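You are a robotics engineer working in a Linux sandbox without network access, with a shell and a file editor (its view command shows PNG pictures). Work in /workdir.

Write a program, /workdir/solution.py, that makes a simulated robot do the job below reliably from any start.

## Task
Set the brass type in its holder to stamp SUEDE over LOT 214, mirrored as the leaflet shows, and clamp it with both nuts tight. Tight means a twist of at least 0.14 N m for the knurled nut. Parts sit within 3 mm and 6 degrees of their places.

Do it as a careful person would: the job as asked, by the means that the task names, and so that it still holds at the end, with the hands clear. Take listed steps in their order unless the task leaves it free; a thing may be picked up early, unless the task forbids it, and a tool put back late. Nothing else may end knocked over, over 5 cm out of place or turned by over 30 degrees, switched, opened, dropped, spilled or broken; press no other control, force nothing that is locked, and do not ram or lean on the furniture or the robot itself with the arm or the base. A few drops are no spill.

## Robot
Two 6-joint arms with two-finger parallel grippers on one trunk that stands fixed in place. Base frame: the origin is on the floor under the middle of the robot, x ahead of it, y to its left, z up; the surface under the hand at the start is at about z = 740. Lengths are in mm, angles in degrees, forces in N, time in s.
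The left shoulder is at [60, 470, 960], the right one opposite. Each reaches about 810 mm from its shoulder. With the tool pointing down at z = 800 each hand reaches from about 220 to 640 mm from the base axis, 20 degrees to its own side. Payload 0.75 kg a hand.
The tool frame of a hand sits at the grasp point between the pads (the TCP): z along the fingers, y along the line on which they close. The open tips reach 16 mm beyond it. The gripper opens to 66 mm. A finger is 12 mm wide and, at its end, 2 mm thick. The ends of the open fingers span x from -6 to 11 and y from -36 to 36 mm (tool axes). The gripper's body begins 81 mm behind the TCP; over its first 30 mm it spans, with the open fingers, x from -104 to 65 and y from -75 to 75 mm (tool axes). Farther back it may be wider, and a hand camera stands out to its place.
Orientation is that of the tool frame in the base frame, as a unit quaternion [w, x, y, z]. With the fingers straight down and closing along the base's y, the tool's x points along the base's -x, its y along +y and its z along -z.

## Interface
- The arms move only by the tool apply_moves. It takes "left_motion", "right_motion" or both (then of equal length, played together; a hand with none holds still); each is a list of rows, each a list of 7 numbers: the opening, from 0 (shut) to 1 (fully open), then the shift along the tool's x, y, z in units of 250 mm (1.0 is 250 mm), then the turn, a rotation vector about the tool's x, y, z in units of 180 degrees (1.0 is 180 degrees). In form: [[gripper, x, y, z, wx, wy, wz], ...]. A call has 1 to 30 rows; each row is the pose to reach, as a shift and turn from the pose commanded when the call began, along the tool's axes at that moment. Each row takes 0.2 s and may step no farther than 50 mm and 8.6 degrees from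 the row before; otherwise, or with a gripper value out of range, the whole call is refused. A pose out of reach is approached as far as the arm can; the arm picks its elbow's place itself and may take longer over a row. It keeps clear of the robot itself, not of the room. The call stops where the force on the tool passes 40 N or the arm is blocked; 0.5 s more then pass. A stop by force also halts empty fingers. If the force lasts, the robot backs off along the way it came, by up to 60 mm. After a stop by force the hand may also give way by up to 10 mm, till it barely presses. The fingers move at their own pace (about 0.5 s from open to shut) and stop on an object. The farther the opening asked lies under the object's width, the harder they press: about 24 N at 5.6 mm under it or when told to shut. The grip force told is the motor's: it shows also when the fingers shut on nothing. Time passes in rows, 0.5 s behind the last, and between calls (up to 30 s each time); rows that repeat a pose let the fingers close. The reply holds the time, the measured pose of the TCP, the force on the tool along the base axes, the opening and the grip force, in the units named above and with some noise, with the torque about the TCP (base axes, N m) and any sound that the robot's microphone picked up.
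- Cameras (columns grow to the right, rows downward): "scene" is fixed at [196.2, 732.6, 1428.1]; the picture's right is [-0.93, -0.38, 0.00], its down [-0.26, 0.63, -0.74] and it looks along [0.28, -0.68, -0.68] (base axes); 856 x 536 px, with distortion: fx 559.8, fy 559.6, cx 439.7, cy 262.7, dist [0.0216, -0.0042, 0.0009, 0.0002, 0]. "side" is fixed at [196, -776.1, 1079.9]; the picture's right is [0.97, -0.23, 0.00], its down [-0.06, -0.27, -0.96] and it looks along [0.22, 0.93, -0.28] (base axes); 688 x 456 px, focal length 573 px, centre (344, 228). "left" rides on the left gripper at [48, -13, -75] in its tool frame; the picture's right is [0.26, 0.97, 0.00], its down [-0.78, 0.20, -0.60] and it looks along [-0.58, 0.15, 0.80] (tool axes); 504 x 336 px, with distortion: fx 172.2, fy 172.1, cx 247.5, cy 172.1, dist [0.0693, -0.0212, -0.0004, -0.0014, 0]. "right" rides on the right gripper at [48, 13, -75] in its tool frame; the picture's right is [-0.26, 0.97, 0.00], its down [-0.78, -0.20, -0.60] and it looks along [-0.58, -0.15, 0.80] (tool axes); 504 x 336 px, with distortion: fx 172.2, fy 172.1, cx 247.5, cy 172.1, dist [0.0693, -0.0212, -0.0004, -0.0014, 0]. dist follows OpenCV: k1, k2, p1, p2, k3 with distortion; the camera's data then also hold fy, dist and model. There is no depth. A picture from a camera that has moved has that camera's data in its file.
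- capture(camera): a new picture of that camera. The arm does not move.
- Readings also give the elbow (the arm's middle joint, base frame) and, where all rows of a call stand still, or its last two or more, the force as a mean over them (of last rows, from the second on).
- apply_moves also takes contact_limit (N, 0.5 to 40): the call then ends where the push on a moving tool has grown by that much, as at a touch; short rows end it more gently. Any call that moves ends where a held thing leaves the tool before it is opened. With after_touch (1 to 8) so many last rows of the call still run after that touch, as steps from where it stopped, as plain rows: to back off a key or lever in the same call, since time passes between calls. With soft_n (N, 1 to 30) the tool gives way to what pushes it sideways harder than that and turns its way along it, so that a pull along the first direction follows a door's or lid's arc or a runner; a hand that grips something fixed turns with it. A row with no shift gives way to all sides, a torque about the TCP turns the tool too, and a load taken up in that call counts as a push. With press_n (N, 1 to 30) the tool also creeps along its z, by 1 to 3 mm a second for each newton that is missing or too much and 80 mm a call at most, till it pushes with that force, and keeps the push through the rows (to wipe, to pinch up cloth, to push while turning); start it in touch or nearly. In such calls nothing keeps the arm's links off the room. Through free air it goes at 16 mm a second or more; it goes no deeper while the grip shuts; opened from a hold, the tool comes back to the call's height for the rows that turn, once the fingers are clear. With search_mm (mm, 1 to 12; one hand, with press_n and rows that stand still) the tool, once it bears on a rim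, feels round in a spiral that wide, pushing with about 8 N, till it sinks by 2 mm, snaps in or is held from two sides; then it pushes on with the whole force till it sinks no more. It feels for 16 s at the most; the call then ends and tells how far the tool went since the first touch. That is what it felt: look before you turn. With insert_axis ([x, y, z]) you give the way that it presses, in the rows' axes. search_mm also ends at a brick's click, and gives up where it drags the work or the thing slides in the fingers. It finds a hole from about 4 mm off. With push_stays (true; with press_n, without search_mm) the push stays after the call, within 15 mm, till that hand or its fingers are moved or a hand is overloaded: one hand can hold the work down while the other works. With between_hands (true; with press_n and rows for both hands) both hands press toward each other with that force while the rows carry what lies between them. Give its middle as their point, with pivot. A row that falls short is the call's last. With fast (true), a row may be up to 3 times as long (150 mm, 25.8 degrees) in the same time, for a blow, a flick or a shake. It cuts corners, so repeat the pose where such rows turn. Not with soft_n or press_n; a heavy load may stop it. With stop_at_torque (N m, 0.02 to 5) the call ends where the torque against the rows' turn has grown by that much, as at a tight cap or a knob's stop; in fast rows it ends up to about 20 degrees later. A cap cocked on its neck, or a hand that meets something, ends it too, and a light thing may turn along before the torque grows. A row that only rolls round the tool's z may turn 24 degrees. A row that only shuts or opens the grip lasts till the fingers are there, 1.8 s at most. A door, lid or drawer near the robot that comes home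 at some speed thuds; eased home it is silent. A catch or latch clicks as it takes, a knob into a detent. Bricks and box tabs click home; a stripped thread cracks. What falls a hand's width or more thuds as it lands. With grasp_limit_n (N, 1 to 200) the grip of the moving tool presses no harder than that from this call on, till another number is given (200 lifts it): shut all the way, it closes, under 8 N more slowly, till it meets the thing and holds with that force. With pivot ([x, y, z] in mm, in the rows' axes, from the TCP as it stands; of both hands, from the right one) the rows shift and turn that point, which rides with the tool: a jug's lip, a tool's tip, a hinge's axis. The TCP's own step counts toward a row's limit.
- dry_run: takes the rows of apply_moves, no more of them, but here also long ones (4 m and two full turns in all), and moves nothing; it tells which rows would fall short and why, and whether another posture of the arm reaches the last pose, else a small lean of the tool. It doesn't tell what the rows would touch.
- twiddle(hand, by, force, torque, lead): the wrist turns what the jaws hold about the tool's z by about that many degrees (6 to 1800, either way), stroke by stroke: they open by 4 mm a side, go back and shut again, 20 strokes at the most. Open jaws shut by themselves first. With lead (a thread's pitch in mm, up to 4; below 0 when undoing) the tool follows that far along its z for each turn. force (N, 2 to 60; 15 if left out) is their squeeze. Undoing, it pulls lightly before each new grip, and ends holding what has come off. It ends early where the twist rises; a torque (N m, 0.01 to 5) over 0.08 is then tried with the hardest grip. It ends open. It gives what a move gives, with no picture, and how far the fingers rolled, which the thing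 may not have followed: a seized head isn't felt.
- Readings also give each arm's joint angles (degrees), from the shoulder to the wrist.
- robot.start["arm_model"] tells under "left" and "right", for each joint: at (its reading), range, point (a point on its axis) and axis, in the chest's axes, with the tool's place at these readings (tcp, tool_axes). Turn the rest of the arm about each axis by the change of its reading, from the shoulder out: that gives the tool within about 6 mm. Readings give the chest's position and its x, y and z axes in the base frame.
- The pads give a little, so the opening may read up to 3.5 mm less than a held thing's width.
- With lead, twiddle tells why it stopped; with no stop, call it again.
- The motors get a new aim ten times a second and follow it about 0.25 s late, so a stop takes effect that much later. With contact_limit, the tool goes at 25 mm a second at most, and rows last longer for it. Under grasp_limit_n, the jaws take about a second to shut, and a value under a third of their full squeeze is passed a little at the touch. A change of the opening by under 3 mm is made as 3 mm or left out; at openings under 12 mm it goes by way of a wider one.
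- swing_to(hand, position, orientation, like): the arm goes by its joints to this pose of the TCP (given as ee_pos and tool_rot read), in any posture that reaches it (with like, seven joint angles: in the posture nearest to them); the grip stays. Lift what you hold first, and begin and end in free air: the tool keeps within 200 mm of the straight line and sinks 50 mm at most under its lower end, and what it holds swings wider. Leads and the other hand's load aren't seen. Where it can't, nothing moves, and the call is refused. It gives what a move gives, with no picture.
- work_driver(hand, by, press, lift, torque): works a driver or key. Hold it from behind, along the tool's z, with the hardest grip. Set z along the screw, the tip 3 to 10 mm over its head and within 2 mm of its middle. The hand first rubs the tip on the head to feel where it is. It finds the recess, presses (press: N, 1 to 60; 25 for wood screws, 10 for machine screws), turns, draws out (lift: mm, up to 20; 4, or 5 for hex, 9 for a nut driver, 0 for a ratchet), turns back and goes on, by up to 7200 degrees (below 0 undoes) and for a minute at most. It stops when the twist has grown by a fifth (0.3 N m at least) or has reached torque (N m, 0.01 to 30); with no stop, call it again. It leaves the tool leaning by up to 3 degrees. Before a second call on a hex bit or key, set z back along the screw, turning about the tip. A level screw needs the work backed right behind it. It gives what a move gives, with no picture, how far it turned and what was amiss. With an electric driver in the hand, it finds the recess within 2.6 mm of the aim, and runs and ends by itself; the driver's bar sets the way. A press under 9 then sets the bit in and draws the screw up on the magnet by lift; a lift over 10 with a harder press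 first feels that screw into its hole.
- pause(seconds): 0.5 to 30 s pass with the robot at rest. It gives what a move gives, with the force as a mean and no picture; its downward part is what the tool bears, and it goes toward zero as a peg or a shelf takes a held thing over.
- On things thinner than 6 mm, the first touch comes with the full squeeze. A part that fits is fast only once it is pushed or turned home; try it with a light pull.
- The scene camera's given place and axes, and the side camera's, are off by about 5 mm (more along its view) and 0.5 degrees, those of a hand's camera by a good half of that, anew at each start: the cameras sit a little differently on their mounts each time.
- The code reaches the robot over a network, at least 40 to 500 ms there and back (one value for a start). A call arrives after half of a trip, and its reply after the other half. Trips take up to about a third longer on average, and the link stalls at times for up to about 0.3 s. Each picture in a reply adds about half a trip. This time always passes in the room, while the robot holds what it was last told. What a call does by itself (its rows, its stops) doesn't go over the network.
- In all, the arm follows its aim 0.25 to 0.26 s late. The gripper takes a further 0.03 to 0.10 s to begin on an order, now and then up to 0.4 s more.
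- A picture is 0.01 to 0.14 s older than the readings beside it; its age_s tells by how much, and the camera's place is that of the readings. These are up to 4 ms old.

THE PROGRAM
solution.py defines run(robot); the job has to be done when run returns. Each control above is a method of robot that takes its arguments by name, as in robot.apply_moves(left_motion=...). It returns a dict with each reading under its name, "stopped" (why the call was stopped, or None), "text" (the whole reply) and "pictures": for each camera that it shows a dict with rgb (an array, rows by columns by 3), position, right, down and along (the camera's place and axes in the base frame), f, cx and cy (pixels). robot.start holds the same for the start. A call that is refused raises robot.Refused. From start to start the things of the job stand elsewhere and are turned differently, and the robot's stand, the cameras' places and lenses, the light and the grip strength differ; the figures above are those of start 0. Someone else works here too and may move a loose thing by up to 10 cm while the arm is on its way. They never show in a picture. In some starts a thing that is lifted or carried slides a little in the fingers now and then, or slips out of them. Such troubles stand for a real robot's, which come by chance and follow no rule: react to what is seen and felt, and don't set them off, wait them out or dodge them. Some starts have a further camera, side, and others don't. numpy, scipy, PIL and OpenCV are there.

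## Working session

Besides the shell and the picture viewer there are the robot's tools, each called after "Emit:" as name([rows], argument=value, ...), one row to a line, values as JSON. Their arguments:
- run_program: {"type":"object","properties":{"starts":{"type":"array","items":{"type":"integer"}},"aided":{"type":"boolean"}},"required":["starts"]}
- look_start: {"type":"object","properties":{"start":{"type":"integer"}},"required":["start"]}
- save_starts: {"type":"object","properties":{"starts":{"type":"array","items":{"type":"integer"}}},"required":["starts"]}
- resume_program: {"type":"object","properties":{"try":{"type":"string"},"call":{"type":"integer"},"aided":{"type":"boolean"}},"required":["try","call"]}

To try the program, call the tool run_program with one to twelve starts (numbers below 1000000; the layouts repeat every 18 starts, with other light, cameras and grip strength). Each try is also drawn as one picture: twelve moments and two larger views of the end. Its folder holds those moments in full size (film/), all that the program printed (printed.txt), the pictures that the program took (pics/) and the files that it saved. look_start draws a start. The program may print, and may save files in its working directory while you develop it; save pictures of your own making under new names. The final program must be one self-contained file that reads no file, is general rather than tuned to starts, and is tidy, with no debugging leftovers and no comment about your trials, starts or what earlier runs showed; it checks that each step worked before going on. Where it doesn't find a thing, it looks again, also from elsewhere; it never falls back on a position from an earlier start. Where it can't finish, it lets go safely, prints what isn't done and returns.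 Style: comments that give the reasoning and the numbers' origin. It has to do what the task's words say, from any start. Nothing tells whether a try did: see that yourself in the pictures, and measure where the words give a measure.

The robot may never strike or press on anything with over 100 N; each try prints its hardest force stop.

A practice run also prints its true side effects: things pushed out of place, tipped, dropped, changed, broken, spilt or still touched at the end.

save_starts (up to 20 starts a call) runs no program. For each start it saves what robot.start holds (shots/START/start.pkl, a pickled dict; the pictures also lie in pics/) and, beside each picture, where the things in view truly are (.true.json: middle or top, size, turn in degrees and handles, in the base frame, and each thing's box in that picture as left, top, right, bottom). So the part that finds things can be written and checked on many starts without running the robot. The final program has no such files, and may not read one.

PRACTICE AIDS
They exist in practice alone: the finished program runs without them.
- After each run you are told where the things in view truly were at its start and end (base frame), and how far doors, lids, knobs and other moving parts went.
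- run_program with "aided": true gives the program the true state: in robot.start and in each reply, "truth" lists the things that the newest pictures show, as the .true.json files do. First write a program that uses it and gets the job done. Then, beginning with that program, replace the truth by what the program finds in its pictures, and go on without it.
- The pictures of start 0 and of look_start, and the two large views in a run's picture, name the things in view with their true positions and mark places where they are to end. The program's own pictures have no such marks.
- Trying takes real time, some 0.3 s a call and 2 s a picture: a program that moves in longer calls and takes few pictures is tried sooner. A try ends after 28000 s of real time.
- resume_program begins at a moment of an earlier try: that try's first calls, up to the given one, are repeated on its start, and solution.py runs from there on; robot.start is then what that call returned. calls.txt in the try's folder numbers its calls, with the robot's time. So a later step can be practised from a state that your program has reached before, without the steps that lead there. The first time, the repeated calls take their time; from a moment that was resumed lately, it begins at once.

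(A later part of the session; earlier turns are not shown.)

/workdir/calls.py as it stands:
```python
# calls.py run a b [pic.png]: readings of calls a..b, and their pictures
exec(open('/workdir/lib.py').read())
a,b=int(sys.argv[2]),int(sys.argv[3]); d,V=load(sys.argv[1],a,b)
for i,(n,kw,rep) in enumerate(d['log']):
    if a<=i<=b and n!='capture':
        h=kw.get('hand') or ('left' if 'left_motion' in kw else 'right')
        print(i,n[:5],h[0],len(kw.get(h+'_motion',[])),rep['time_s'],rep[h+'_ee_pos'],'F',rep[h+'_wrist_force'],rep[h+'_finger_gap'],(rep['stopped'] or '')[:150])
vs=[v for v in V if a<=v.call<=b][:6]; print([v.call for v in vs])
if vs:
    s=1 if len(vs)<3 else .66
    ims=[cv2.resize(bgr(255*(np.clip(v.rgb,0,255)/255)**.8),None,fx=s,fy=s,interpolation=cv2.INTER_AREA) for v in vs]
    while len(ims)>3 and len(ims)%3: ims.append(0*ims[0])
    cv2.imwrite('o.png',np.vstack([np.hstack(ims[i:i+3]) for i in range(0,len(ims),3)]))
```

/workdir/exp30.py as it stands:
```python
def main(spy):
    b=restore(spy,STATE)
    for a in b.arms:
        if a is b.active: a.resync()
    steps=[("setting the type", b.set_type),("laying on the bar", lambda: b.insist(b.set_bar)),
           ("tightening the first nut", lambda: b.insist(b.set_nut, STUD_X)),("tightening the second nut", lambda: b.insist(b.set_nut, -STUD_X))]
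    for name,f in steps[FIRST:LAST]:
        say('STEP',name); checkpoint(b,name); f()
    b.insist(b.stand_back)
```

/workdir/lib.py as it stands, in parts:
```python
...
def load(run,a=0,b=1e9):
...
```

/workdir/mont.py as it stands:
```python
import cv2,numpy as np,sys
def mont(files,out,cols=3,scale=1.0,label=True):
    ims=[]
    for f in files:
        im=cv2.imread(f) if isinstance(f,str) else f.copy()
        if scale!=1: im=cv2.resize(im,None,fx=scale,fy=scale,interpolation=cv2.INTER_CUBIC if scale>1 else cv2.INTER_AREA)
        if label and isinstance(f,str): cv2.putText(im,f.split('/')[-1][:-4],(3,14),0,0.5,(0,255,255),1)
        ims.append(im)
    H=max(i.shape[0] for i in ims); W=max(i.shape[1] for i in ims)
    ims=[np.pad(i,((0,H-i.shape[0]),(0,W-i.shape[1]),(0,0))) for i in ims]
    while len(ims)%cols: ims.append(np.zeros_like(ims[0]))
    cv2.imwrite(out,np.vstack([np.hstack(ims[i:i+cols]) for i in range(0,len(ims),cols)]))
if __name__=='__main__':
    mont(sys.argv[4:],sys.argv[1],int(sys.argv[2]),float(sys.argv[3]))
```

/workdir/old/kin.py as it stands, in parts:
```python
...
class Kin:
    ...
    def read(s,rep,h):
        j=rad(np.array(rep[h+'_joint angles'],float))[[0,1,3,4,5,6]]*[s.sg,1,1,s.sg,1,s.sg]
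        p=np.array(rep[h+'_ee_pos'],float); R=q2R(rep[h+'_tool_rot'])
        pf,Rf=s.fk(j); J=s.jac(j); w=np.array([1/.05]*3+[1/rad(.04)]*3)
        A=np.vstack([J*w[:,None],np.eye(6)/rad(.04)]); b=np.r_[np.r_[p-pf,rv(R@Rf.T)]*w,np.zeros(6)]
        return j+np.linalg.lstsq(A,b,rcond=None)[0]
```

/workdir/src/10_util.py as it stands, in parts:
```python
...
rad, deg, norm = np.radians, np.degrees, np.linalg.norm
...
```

```bash
cd /workdir; grep -v "slide\|holder" runs/043_start17/say.txt | sed 's/  */ /g' | cut -c1-170 | awk 'NR<26 || NR>50' | head -120
```

```text
[1 1059s] STEP laying on the bar
[5 1065s] bar [ 67.26 -166.54 -6.1 -96.09 -151.99 -6.08] 0.52 true[ 0.56 0.47 -0.13] yaw -0 tilt 2/0
[7 1068s] confirm bar [ 0.16 -0.07 -0. ] 0.56 True true[ 0.72 0.4 -0.14] yaw -0 tilt 2/0
[10 1075s] grasp bar left lean 34 width 20.783031721658485 gap 20.2 final False [ 0.21 -0.37 0.66]
[14 1090s] load bar [-0. 0.86 -0.16] [ 0.1 3.84 -0.04] 0.42 gap 4.3 true[1.91 0.73 2.75] yaw -2 tilt 4/65
[19 1098s] confirm bar [ 6.17 0.48 -0. ] 0.25 True true[-1.75 0.15 0.5 ] yaw -2 tilt 0/0
[21 1102s] confirm bar [ 1.63 0.35 -0. ] 0.63 True true[-0.12 0.02 0.5 ] yaw 0 tilt 0/0
[24 1108s] grasp bar left lean 7 width 20.6 gap 20.5 final True [ 0.25 -0.57 0.65]
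[25 1108s] load bar [0. 0.01 0.32] [-0.94 -0.4 0.17] 0.59 gap 20.5 true[-0.07 0.72 -0.85] yaw 0 tilt 1/0
[29 1119s] load bar [-0. -0.18 -0.41] [-0.01 1.11 -0.18] 0.65 gap 20.5 true[0.46 0.22 0.3 ] yaw 0 tilt 1/1
[31 1121s] load bar [ 0. -0.03 -0.24] [-0.04 0.17 0.02] 0.61 gap 20.5 true[0.39 0.27 0.82] yaw -0 tilt 0/1
[34 1135s] drop from [ 0.01 0.17 21.15]
[40 1144s] bar [ 82.35 -1.22 5.06 -81.63 -0.46 2.44] 0.49 true[0.7 0.45 0.14] yaw -1 tilt 1/0
[42 1148s] confirm bar [-0.26 -1.27 0. ] 0.62 True true[ 0.43 -0.82 0.14] yaw -1 tilt 1/0
[45 1154s] grasp bar left lean 1 width 20.6 gap 20.5 final True [0.19 0.51 0.14]
[47 1158s] guided [-0.44 -0.31 -0.1 ] 2.599496386783226
[53 1170s] bar [ 81.14 -1.44 1.96 -82.86 -1.34 2.07] 0.54 true[ 1.26 0.55 -1.59] yaw -0 tilt 3/0
[53 1170s] STEP tightening the first nut
[56 1183s] confirm nut [ 0.55 -0.61 -0. ] 0.55 True true[ 0.58 -0.14 0.46] yaw -8 tilt 0/0
[59 1190s] grasp nut left lean 30 width 22.0 gap 20.9 final False [-0.02 0.53 0.91]
[60 1190s] load nut [-0.96 0.09 0.02] [-0.02 0.02 -0.01] 0.65 gap 20.9 true[ 0.35 -0.28 -0.33] yaw -8 tilt 0/0
[65 1211s] load nut [0. 0.32 1.2 ] [-0.01 0. -0. ] 0.51 gap 20.9 true[ 0.95 0.12 -1.25] yaw -9 tilt 8/7
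[70 1220s] confirm nut [ 0.4 -0.43 -0.01] 0.59 True true[ 0.36 -0.81 0.49] yaw -9 tilt 0/0
[73 1231s] confirm nut [-0.07 0.45 -0. ] 0.61 True true[ 0.29 -0.36 0.49] yaw -9 tilt 0/0
[77 1240s] grasp nut left lean 0 width 22.0 gap 20.9 final True [ 0.95 -0.11 0.4 ]
[225 1481s] load nut [ 0.27 -0.33 -0. ] [-0.01 -0.01 -0.01] 0.48 gap 20.9 true[ 0.09 0.21 -0.37] yaw -54 tilt 0/1
[234 1500s] over [-0.34 -0.09 3.79] down [ 1.42 0.01 -0.58]
[240 1511s] nut [-82.02 -0.02 15.25] 0.42 true[ 0.49 -0.15 -1.19] yaw -34 tilt 0/0
[242 1516s] stroke right lean 13 40 gap 19.8 [ 0.3 0.21 16.57]
[247 1521s] nut [-82.02 -0.03 14.98] 0.43 true[-0.46 -0.05 -1.45] yaw -3 tilt 0/0
[252 1536s] stroke right lean 13 40 gap 19.8 [-0.53 0.59 14.14]
[257 1541s] nut [-82.03 -0.06 14.97] 0.42 true[-0.47 -0.13 -0.47] yaw 39 tilt 0/0
[265 1566s] stroke right lean 13 40 gap 19.8 [-0.03 -0.03 15.08]
[270 1571s] nut [-82.02 -0.03 14.82] 0.41 true[-0.49 -0.1 -0.63] yaw 83 tilt 0/0
[279 1600s] stroke right lean 13 40 gap 19.8 [-0.67 0.44 13.81]
[284 1605s] nut [-81.96 0.01 14.84] 0.41 true[-0.5 -0.12 -0.61] yaw -52 tilt 0/0
[295 1641s] stroke right lean 13 40 gap 19.8 [-1.23 0.06 14.05]
[300 1645s] nut [-82.01 -0.02 14.53] 0.43 true[-0.51 -0.09 -0.92] yaw -7 tilt 0/0
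[303 1654s] stroke right lean 13 40 gap 19.8 [-0.4 -0.2 14.86]
[308 1658s] nut [-82.02 -0.06 14.45] 0.41 true[-0.46 -0.08 -1.02] yaw 38 tilt 0/0
[315 1680s] stroke right lean 13 40 gap 19.8 [-0.31 0.03 13.88]
[320 1686s] nut [-81.98 -0.01 14.4 ] 0.44 true[-0.49 -0.11 -1.06] yaw 82 tilt 0/0
[326 1704s] stroke right lean 13 40 gap 19.8 [ 0.33 -0.15 14.87]
[331 1709s] nut [-82.04 -0.06 14.26] 0.43 true[-0.43 -0.11 -1.21] yaw -51 tilt 0/0
[333 1714s] stroke right lean 13 40 gap 19.8 [-0.15 0.1 15.04]
[338 1719s] nut [-81.98 -0.02 14.04] 0.42 true[-0.46 -0.03 -1.43] yaw -6 tilt 0/0
[345 1741s] stroke right lean 13 40 gap 19.8 [ 0.01 -0.14 15.21]
[350 1746s] nut [-82.02 -0.04 13.9 ] 0.44 true[-0.38 -0.12 -0.54] yaw 38 tilt 0/0
[358 1771s] stroke right lean 13 40 gap 19.8 [-0.78 0.1 13.38]
[363 1776s] nut [-81.98 0.01 13.84] 0.42 true[-0.47 -0.07 -0.6 ] yaw 84 tilt 0/0
[369 1794s] stroke right lean 13 40 gap 19.8 [-0.6 0.11 13.5 ]
[374 1799s] nut [-82. -0.03 13.78] 0.43 true[-0.42 -0.11 -0.66] yaw -52 tilt 0/0
[381 1821s] stroke right lean 13 40 gap 19.8 [-0.63 0.02 14.47]
[386 1826s] nut [-81.97 0. 13.64] 0.44 true[-0.45 -0.08 -0.8 ] yaw -8 tilt 0/0
[389 1834s] stroke right lean 13 40 gap 19.4 [-0.37 0.55 13.38]
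[394 1839s] nut [-82.03 -0.06 13.42] 0.46 true[-0.38 -0.13 -1.03] yaw 38 tilt 0/0
[400 1858s] stroke right lean 13 40 gap 19.8 [-0.36 0.06 13.66]
[405 1862s] nut [-81.99 -0.03 13.34] 0.45 true[-0.41 -0.11 -1.12] yaw 83 tilt 0/0
[412 1885s] stroke right lean 13 40 gap 19.4 [-0.46 0.4 15.32]
[417 1889s] nut [-81.99 -0.03 13.19] 0.44 true[-0.39 -0.04 -1.27] yaw -51 tilt 0/0
[420 1898s] stroke right lean 13 40 gap 19.8 [-0.92 0.12 12.71]
[425 1902s] nut [-82.01 -0.03 13.11] 0.46 true[-0.4 -0.08 -1.36] yaw -7 tilt 0/0
[433 1928s] stroke right lean 13 40 gap 19.8 [-0.61 0.16 12.65]
[438 1932s] nut [-82.02 -0.05 12.94] 0.45 true[-0.39 -0.05 -0.53] yaw 38 tilt 0/0
[443 1948s] stroke right lean 13 40 gap 19.8 [-0.56 0.13 13.03]
[448 1953s] nut [-81.99 -0.03 12.84] 0.47 true[-0.4 -0.03 -0.65] yaw 84 tilt 0/0
[451 1961s] stroke right lean 13 40 gap 19.8 [-0.52 -0.02 13.4 ]
[456 1966s] nut [-81.99 -0.02 12.75] 0.47 true[-0.4 -0.06 -0.74] yaw -51 tilt 0/0
[461 1981s] stroke right lean 13 40 gap 19.8 [-0.24 -0.1 13.81]
[466 1986s] nut [-82.02 -0.04 12.64] 0.44 true[-0.37 -0.11 -0.85] yaw -6 tilt 0/0
[469 1995s] stroke right lean 13 40 gap 19.4 [-0.56 0.59 13.13]
[474 1999s] nut [-81.99 -0.03 12.53] 0.46 true[-0.41 -0.04 -0.96] yaw 39 tilt 0/0
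[479 2015s] stroke right lean 13 40 gap 19.8 [-0.83 0.27 13.29]
[484 2020s] nut [-82. -0.01 12.49] 0.45 true[-0.43 -0.04 -1.02] yaw 84 tilt 0/0
[490 2038s] stroke right lean 13 40 gap 19.4 [-0.24 0.44 13.52]
[495 2043s] nut [-82. -0.01 12.43] 0.46 true[-0.34 -0.12 -1.07] yaw -50 tilt 0/0
[497 2050s] TROUBLE the right arm does not get to its place
[504 2059s] nut [-82.03 -0.05 12.37] 0.43 true[-0.31 -0.21 -1.11] yaw -50 tilt 0/0
[506 2064s] stroke right lean 13 40 gap 19.8 [-0.08 -0.6 12.98]
[511 2068s] nut [-81.98 -0.01 12.27] 0.44 true[-0.4 -0.15 -1.21] yaw -7 tilt 0/0
[519 2094s] stroke right lean 13 40 gap 19.8 [-0.67 0.67 10.48]
[524 2099s] nut [-82. -0.01 12.13] 0.45 true[-0.38 -0.12 -0.35] yaw 37 tilt 0/0
[529 2114s] stroke right lean 13 40 gap 19.8 [ 0.1 -0.02 12.29]
[534 2119s] nut [-81.95 0.02 12. ] 0.45 true[-0.43 -0.11 -0.49] yaw 83 tilt 0/0
[537 2128s] stroke right lean 13 40 gap 19.4 [-0.39 0.35 13.54]
[542 2132s] nut [-81.98 0.03 11.85] 0.45 true[-0.42 -0.11 -0.64] yaw -51 tilt 0/0
[553 2168s] stroke right lean 13 40 gap 19.8 [-0.45 0.17 10.64]
[558 2173s] nut [-81.95 0.04 11.8 ] 0.42 true[-0.41 -0.07 -0.69] yaw -7 tilt 0/0
[561 2181s] stroke right lean 13 40 gap 19.8 [-0.46 0.29 11.71]
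[566 2186s] nut [-81.96 0.04 11.78] 0.44 true[-0.4 -0.14 -0.71] yaw 38 tilt 0/0
[569 2195s] stroke right lean 13 40 gap 19.8 [-0.44 0.18 12. ]
[574 2199s] nut [-81.96 0.06 11.57] 0.46 true[-0.41 -0.07 -0.92] yaw 83 tilt 0/0
[580 2218s] stroke right lean 13 40 gap 19.8 [-0.13 0.1 13.14]
[585 2223s] nut [-81.99 0.03 11.26] 0.4 true[-0.38 -0.15 -1.23] yaw -52 tilt 0/0
[591 2242s] stroke right lean 13 40 gap 19.8 [-0.83 -0.03 10.86]
[596 2247s] nut [-81.97 0.02 11.18] 0.38 true[-0.37 -0.13 -1.31] yaw -7 tilt 0/0
[599 2255s] stroke right lean 13 40 gap 19.4 [-0.32 0.31 11.18]
[604 2260s] nut [-81.93 0.07 11.12] 0.4 true[-0.42 -0.09 -0.37] yaw 38 tilt 0/0
[614 2292s] TROUBLE the right arm was stopped: stopped in row 3 (right hand): the held thing left the tool; the commanded pose is now the measured one
[622 2302s] nut [-81.93 0.09 11. ] 0.43 true[-0.36 -0.13 -0.49] yaw 42 tilt 0/0
[625 2311s] stroke right lean 11 48 gap 15.5 [-2.88 1.3 9.88]
[625 2311s] TROUBLE the fingers missed the nut
[633 2321s] nut [-81.93 0.08 11.09] 0.39 true[-0.36 -0.2 -0.36] yaw 25 tilt 0/0
[637 2333s] stroke right lean 11 44 gap 15.1 [-2.82 1.16 10.12]
[637 2333s] TROUBLE the fingers missed the nut
[645 2344s] nut [-81.92 0.06 11.17] 0.38 true[-0.34 -0.17 -0.27] yaw 25 tilt 0/0
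[652 2366s] stroke right lean 11 44 gap 15.5 [-1.32 0.4 11.26]
[652 2366s] TROUBLE the fingers missed the nut
[660 2376s] nut [-81.94 0.04 11.17] 0.37 true[-0.26 -0.19 -1.26] yaw 21 tilt 0/0
[668 2401s] stroke right lean 11 52 gap 15.1 [-1.98 0.33 9.69]
[668 2401s] TROUBLE the fingers missed the nut
[676 2411s] nut [-81.88 0.13 11.19] 0.42 true[-0.41 -0.23 -1.23] yaw 21 tilt 0/0
[681 2427s] stroke right lean 11 52 gap 14.8 [-1.15 0.94 10.93]
[681 2427s] TROUBLE the fingers missed the nut
[689 2437s] nut [-81.98 0.07 11. ] 0.43 true[-0.32 -0.16 -1.42] yaw 20 tilt 0/0
[691 2442s] stroke right lean 11 52 gap 0.0 [-5.8 -5.06 12.11]
[691 2442s] TROUBLE the fingers missed the nut
[691 2442s] Traceback (most recent call last):
 File "solution.py", line 2414, in run
 try: main(spy)
```

View /workdir/runs/043_start17/film.png

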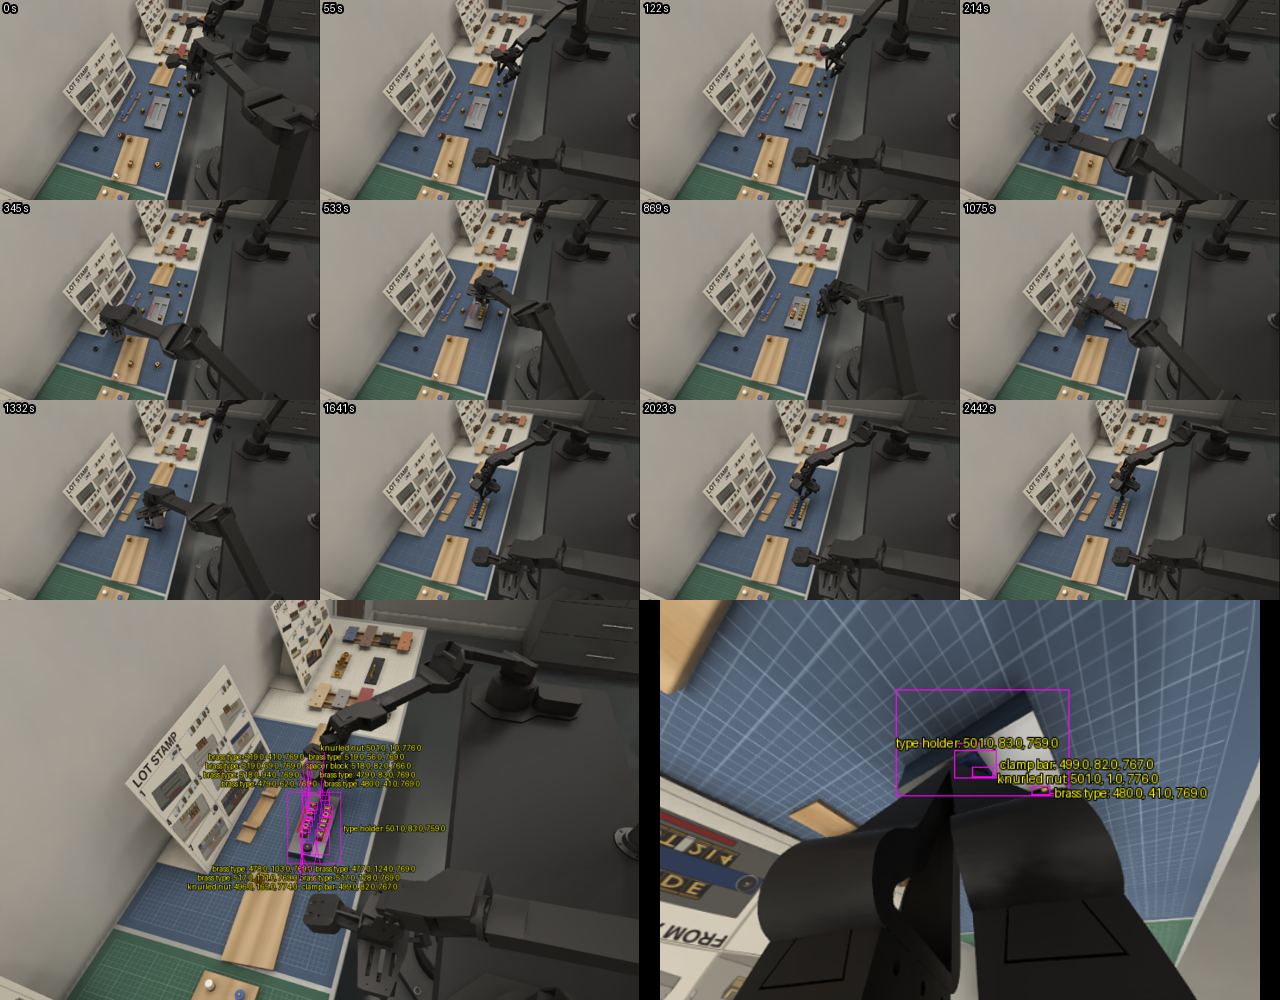

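```bash
cd /workdir && awk '{n=substr($1,2)+0} n>=596 && n<=660' runs/043_start17/say.txt | sed 's/  */ /g' | cut -c1-170; python3 calls.py 043_start17 604 637 | cut -c1-150
```

```text
[596 2247s] holder [ 0.02 -0. ] -0.02 0.58 [True]
[596 2247s] nut [-81.97 0.02 11.18] 0.38 true[-0.37 -0.13 -1.31] yaw -7 tilt 0/0
[599 2255s] stroke right lean 13 40 gap 19.4 [-0.32 0.31 11.18]
[604 2260s] holder [-0.05 0.01] 0.04 0.54 [True]
[604 2260s] nut [-81.93 0.07 11.12] 0.4 true[-0.42 -0.09 -0.37] yaw 38 tilt 0/0
[614 2292s] TROUBLE the right arm was stopped: stopped in row 3 (right hand): the held thing left the tool; the commanded pose is now the measured one
[620 2300s] holder [ 0.32 -0.05] -0.19 0.45 [True]
[622 2302s] holder [-0.27 0. ] 0.21 0.56 [True]
[622 2302s] nut [-81.93 0.09 11. ] 0.43 true[-0.36 -0.13 -0.49] yaw 42 tilt 0/0
[625 2311s] stroke right lean 11 48 gap 15.5 [-2.88 1.3 9.88]
[625 2311s] TROUBLE the fingers missed the nut
[631 2318s] holder [0.14 0.02] -0.13 0.47 [True]
[633 2321s] holder [ 0.03 -0.08] -0.0 0.56 [True]
[633 2321s] nut [-81.93 0.08 11.09] 0.39 true[-0.36 -0.2 -0.36] yaw 25 tilt 0/0
[637 2333s] stroke right lean 11 44 gap 15.1 [-2.82 1.16 10.12]
[637 2333s] TROUBLE the fingers missed the nut
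[643 2341s] holder [-0.13 0.08] 0.07 0.47 [True]
[645 2344s] holder [ 0.1 -0.07] -0.04 0.54 [True]
[645 2344s] nut [-81.92 0.06 11.17] 0.38 true[-0.34 -0.17 -0.27] yaw 25 tilt 0/0
[652 2366s] stroke right lean 11 44 gap 15.5 [-1.32 0.4 11.26]
[652 2366s] TROUBLE the fingers missed the nut
[658 2373s] holder [-0.08 0.09] 0.04 0.47 [True]
[660 2376s] holder [ 0.19 -0.08] -0.08 0.54 [True]
[660 2376s] nut [-81.94 0.04 11.17] 0.37 true[-0.26 -0.19 -1.26] yaw 21 tilt 0/0
605 apply r 15 2263.7 [498.5, -7.1, 792.6] F [21.7, 22.9, -4.8] 30.6 
606 apply r 14 2267.1 [501.0, -5.2, 801.0] F [-5.6, -5.3, -3.1] 30.6 
607 apply r 14 2270.4 [498.8, -7.8, 792.8] F [14.9, 16.0, -4.8] 30.6 
608 apply r 14 2273.8 [499.5, -7.4, 793.2] F [20.9, 22.8, -5.0] 30.6 
609 apply r 14 2277.2 [500.5, -5.9, 797.9] F [8.7, 9.9, -3.4] 30.6 
610 apply r 14 2280.5 [498.8, -7.9, 792.2] F [22.2, 22.7, -4.3] 30.6 
611 apply r 14 2283.9 [498.4, -7.4, 792.6] F [22.0, 21.9, -4.5] 30.6 
612 apply r 14 2287.3 [500.4, -6.5, 799.9] F [-7.5, -7.6, -4.1] 30.6 
613 apply r 14 2290.6 [500.0, -7.2, 795.3] F [-4.7, -3.8, -4.8] 30.6 
614 apply r 4 2292.3 [500.3, -6.1, 800.1] F [-5.2, -5.3, -0.2] 0.0 stopped in row 3 (right hand): the held thing left the tool; the commanded pose is 
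615 apply r 4 2293.8 [500.4, -6.0, 800.2] F [-5.4, -5.0, -0.1] 7.9 
616 apply r 5 2295.4 [496.3, -10.0, 830.9] F [20.3, 22.0, -3.6] 7.9 
617 swing r 0 2296.2 [495.3, -10.1, 831.4] F [-10.8, -9.9, -2.3] 7.9 
618 apply r 5 2297.8 [491.0, -14.5, 861.0] F [20.8, 22.5, -2.0] 7.9 
619 apply r 7 2299.8 [498.9, -6.8, 822.9] F [-13.8, -14.6, -2.2] 29.9 
621 apply r 9 2302.4 [499.0, -7.3, 796.9] F [4.8, 5.8, 3.9] 29.9 
623 apply r 14 2306.0 [497.5, -10.0, 792.1] F [21.9, 23.2, -4.1] 29.9 
624 apply r 14 2309.4 [498.7, -9.7, 791.9] F [21.6, 21.9, -4.7] 29.9 
625 apply r 4 2310.9 [497.4, -12.4, 791.5] F [18.2, 19.3, 0.3] 15.5 
626 apply r 4 2312.5 [499.7, -10.5, 792.2] F [23.2, 22.8, -4.1] 23.4 
627 apply r 4 2313.9 [495.6, -14.7, 821.0] F [21.4, 22.1, -4.2] 23.4 
628 swing r 0 2314.7 [495.1, -15.2, 820.4] F [-1.5, -3.0, -2.2] 23.4 
629 apply r 5 2316.4 [490.4, -20.0, 848.2] F [21.5, 20.5, -3.0] 23.4 
630 apply r 7 2318.5 [497.7, -8.6, 821.8] F [-7.0, -7.1, -0.6] 30.6 
632 apply r 9 2321.2 [497.3, -9.6, 792.9] F [4.8, 6.5, 3.8] 30.6 
634 apply r 14 2324.8 [498.6, -11.2, 792.7] F [8.9, 9.3, -5.6] 30.6 
635 apply r 14 2328.2 [498.0, -9.3, 792.3] F [21.9, 22.2, -5.2] 30.6 
636 apply r 14 2331.6 [498.1, -10.6, 791.4] F [20.9, 23.0, -4.2] 30.6 
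637 apply r 4 2333.2 [497.2, -12.9, 790.8] F [13.7, 13.4, -1.0] 15.1 
[604, 620, 622, 631, 633]
```

View /workdir/o.png

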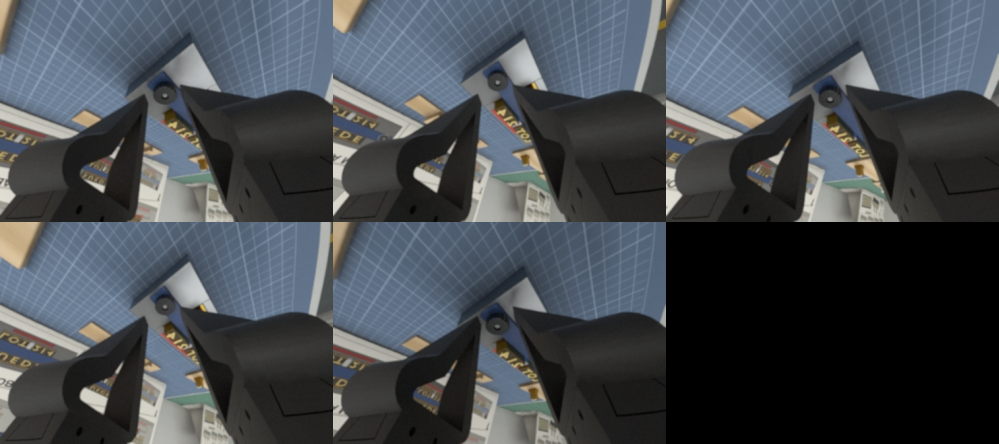

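```bash
cd /workdir && python3 - <<'E'
exec(open('lib.py').read())
d=pickle.load(open('runs/043_start17/log.pkl','rb'))
V=[m for m in d['views'] if m['arm']=='right']
for k,m in enumerate(V):
    if k%5==0 or k>34: print(k,m['call'],m['cam'][:3,3],deg(m['q']).round())
E
```

```text
0 212 [ 47.95  11.98 -73.01] [35. 49. 64. 14. 87. 30.]
5 240 [ 47.87  11.97 -72.92] [ 45.  64.  33.   3.  69. -20.]
10 300 [ 47.87  12.   -72.95] [ 46.  63.  35.   3.  68. -19.]
15 350 [ 47.84  11.98 -72.89] [ 45.  64.  31.   4.  70. -20.]
20 405 [ 47.85  11.99 -72.87] [ 46.  64.  33.   3.  69. -20.]
25 456 [ 47.84  11.96 -72.83] [ 45.  65.  32.   4.  70. -20.]
30 502 [ 47.87  11.91 -73.14] [ 46.  63.  32.   3.  72. -20.]
35 542 [ 47.83  11.87 -73.15] [ 45.  64.  34.   4.  69. -20.]
36 558 [ 47.82  11.86 -73.04] [ 45.  64.  34.   4.  69. -20.]
37 566 [ 47.77  11.85 -73.19] [ 45.  64.  35.   4.  68. -20.]
38 574 [ 47.72  11.85 -73.02] [ 45.  64.  34.   3.  68. -20.]
39 585 [ 47.65  11.86 -72.82] [ 45.  64.  35.   4.  68. -20.]
40 596 [ 47.79  11.92 -73.43] [ 45.  64.  35.   4.  68. -20.]
41 604 [ 48.22  12.17 -76.26] [ 45.  64.  34.   4.  69. -20.]
42 620 [ 48.51  12.24 -76.99] [ 46.  64.  29.   3.  75. -24.]
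43 622 [ 51.09  13.45 -75.44] [ 45.  66.  31.   3.  72. -24.]
44 631 [ 51.4   13.29 -74.99] [ 46.  63.  31.   2.  73. -20.]
45 633 [ 51.79  13.34 -74.92] [ 46.  65.  34.   2.  70. -20.]
46 643 [ 51.5   13.17 -74.79] [ 46.  63.  33.   2.  72. -20.]
47 645 [ 52.5   12.49 -74.99] [ 46.  64.  35.   2.  69. -20.]
48 658 [ 51.73  13.22 -74.85] [ 46.  64.  28.   2.  76. -24.]
49 660 [ 52.81  13.33 -75.42] [ 46.  66.  33.   2.  70. -20.]
50 674 [ 54.4   12.07 -75.85] [ 46.  65.  31.   2.  74. -24.]
51 676 [ 53.91  12.54 -76.07] [ 45.  65.  33.   2.  71. -24.]
52 687 [ 53.08  12.87 -76.2 ] [ 46.  64.  30.   2.  75. -24.]
53 689 [ 53.02  13.13 -76.36] [ 46.  65.  31.   2.  72. -24.]
```

```bash
cd /workdir && python3 calls.py 043_start17 528 545 | cut -c1-110;  python3 calls.py 043_start17 140 165 | cut -c1-110; awk '{n=substr($1,2)+0} n>=77 && n<=215' runs/043_start17/say.txt | grep -v holder | sed 's/  */ /g' | cut -c1-140
```

```text
528 apply r 14 2112.6 [500.6, -6.2, 791.4] F [18.6, 19.2, -3.5] 30.6 
529 apply r 4 2114.2 [500.4, -6.4, 791.7] F [11.4, 13.4, -0.5] 19.8 
530 apply r 2 2115.1 [499.7, -5.5, 790.5] F [22.1, 25.7, -0.4] 19.8 
531 apply r 4 2116.9 [499.3, -6.1, 791.5] F [0.1, 1.6, -5.5] 29.5 
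532 apply r 3 2118.1 [499.1, -5.6, 796.2] F [23.2, 24.1, -5.2] 29.5 
533 apply r 2 2119.0 [499.6, -5.0, 800.8] F [-7.4, -6.8, -3.9] 29.5 
535 apply r 14 2122.7 [499.4, -6.5, 791.2] F [22.0, 22.8, -4.5] 29.5 
536 apply r 14 2126.1 [500.3, -6.0, 794.3] F [20.7, 20.9, -4.5] 29.5 
537 apply r 4 2127.6 [500.0, -6.6, 794.8] F [19.8, 20.9, 0.0] 19.4 
538 apply r 2 2128.6 [498.9, -6.0, 795.5] F [-10.7, -9.4, -0.9] 19.4 
539 apply r 4 2130.2 [499.8, -6.3, 796.3] F [2.0, 2.2, -3.1] 30.2 
540 apply r 3 2131.4 [499.1, -6.3, 797.2] F [2.4, 2.8, -6.3] 30.2 
541 apply r 2 2132.5 [499.8, -5.9, 801.5] F [10.7, 11.3, -5.0] 30.2 
543 apply r 14 2136.2 [500.9, -5.7, 795.0] F [18.9, 19.3, -2.3] 30.2 
544 apply r 14 2139.5 [499.5, -6.9, 789.9] F [21.5, 21.8, -5.0] 30.2 
545 apply r 14 2142.9 [499.8, -7.1, 789.6] F [21.6, 22.2, -4.9] 30.2 
[534, 542]
140 apply l 8 1362.6 [496.8, 164.9, 798.4] F [-6.3, 3.5, -5.8] 30.2 
142 apply l 14 1366.2 [495.7, 165.6, 788.7] F [-14.7, 10.3, 1.9] 30.2 
143 apply l 4 1367.8 [495.4, 165.3, 788.7] F [-14.0, 10.6, 0.7] 19.4 
144 apply l 5 1370.0 [495.3, 165.4, 788.4] F [-5.7, 5.2, 3.0] 19.4 
145 apply l 5 1371.5 [495.5, 165.6, 788.2] F [-6.4, 4.6, 3.0] 19.4 
146 apply l 5 1373.1 [495.8, 165.6, 788.0] F [-1.4, 0.0, 2.8] 19.4 
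147 apply l 4 1375.5 [495.7, 165.7, 788.0] F [1.3, -0.2, -1.5] 30.2 
148 apply l 3 1376.7 [495.7, 165.6, 792.4] F [-2.8, 1.7, -6.5] 30.2 
149 apply l 8 1378.9 [496.3, 165.1, 794.8] F [-1.3, 1.4, -6.8] 30.2 
150 apply l 8 1381.1 [497.9, 164.5, 796.8] F [13.0, -9.5, -4.9] 30.2 
152 apply l 14 1384.7 [495.8, 165.7, 787.6] F [-15.1, 10.7, 2.6] 30.2 
153 apply l 4 1386.2 [495.6, 165.3, 787.6] F [-2.4, 2.5, 4.4] 19.4 
154 apply l 5 1388.0 [495.4, 165.3, 787.3] F [-2.8, 2.0, 4.4] 19.4 
155 apply l 5 1389.6 [495.6, 165.6, 786.9] F [-4.2, 4.8, 2.8] 19.4 
156 apply l 5 1391.2 [495.8, 165.3, 786.6] F [4.1, -2.0, 4.0] 19.4 
157 apply l 4 1393.5 [495.8, 165.4, 786.6] F [2.1, 0.1, -0.1] 30.2 
158 apply l 3 1394.8 [496.4, 164.9, 792.6] F [-0.8, 1.1, -7.0] 30.2 
159 apply l 8 1396.9 [498.3, 163.8, 796.0] F [6.8, -4.0, -4.7] 30.2 
160 apply l 8 1399.1 [498.0, 163.9, 795.9] F [2.1, -2.3, -4.8] 30.2 
162 apply l 14 1402.8 [495.9, 165.7, 786.7] F [-14.4, 11.2, 1.7] 30.2 
163 apply l 4 1404.8 [495.2, 166.0, 786.9] F [-13.1, 10.1, 1.4] 19.4 
164 apply l 1 1405.6 [495.3, 166.1, 786.8] F [-1.2, 0.7, 4.3] 19.4 
165 apply l 1 1406.3 [495.4, 166.1, 786.8] F [-0.8, 1.7, 5.1] 19.4 
[141, 151, 161]
[77 1240s] grasp nut left lean 0 width 22.0 gap 20.9 final True [ 0.95 -0.11 0.4 ]
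[78 1240s] load nut [0.25 0.13 0.04] [ 0.02 -0.02 0. ] 0.63 gap 20.9 true[ 0.55 0.19 -0.23] yaw -9 tilt 0/0
[82 1254s] slide [1. 0.5 1.1 0.5 7.89 0.27] 0.46
[82 1254s] load nut [-0.39 -0.12 0.02] [-0.01 0.03 -0. ] 0.46 gap 20.9 true[-0.07 0.35 0.35] yaw -9 tilt 0/0
[84 1257s] slide [1.38 0.51 1.48 0.5 1.57 0.49] 0.47
[84 1257s] load nut [-0. 0.08 1.38] [-0. 0.01 0. ] 0.51 gap 20.9 true[ 0.09 0.39 -1.49] yaw -9 tilt 0/0
[91 1272s] over [ 0.35 -0.15 4.2 ] down [ 0.24 0.41 -1.5 ]
[97 1280s] nut [82.17 -0.09 15.52] 0.61 true[ 0.23 0.01 -1.22] yaw -23 tilt 0/0
[99 1285s] stroke left lean 0 320 gap 19.4 [-1.13 -0.77 13.52]
[107 1297s] nut [82.21 -0.04 14.38] 0.6 true[ 0.24 0.06 -1.37] yaw -54 tilt 0/0
[111 1309s] stroke left lean 0 320 gap 19.4 [-0.07 -0.01 11.38]
[119 1321s] nut [82.18 -0.02 13.54] 0.64 true[ 0.17 -0.05 -1.22] yaw 84 tilt 0/0
[123 1333s] stroke left lean 0 320 gap 19.4 [-0.65 0.07 11.6 ]
[131 1345s] nut [82.14 -0.05 12.73] 0.62 true[ 0.24 -0.08 -1.02] yaw 40 tilt 0/0
[133 1350s] stroke left lean 0 320 gap 19.4 [ 0.04 -0.05 10.36]
[141 1363s] nut [82.19 -0. 12.09] 0.63 true[ 0.21 -0. -0.67] yaw -6 tilt 0/0
[143 1368s] stroke left lean 0 320 gap 19.4 [-0.06 0.36 9.64]
[151 1381s] nut [82.15 0.01 11.58] 0.55 true[ 0.2 -0.08 -0.2 ] yaw -51 tilt 0/0
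[153 1386s] stroke left lean 0 320 gap 19.4 [-0.07 -0.21 8.93]
[161 1399s] nut [82.22 -0.06 10.27] 0.46 true[ 0.3 -0.01 -0.5 ] yaw 84 tilt 0/0
[163 1405s] stroke left lean 0 320 gap 19.4 [0.56 0.48 7.93]
[205 1438s] twists [0.07 0.09 0.01 0.01 0.02 0.06 0.17 0.21 0.21 0.25 0.19 0.31] 19.4
[207 1439s] nut [81.81 -0.17 9.53] 0.47 true[ 0.57 -0.45 -1.22] yaw -30 tilt 0/0
[208 1441s] STEP tightening the second nut
[212 1453s] confirm nut [-0.61 -0.39 -0. ] 0.32 True true[-0.14 -1. 0.47] yaw -53 tilt 0/0
```

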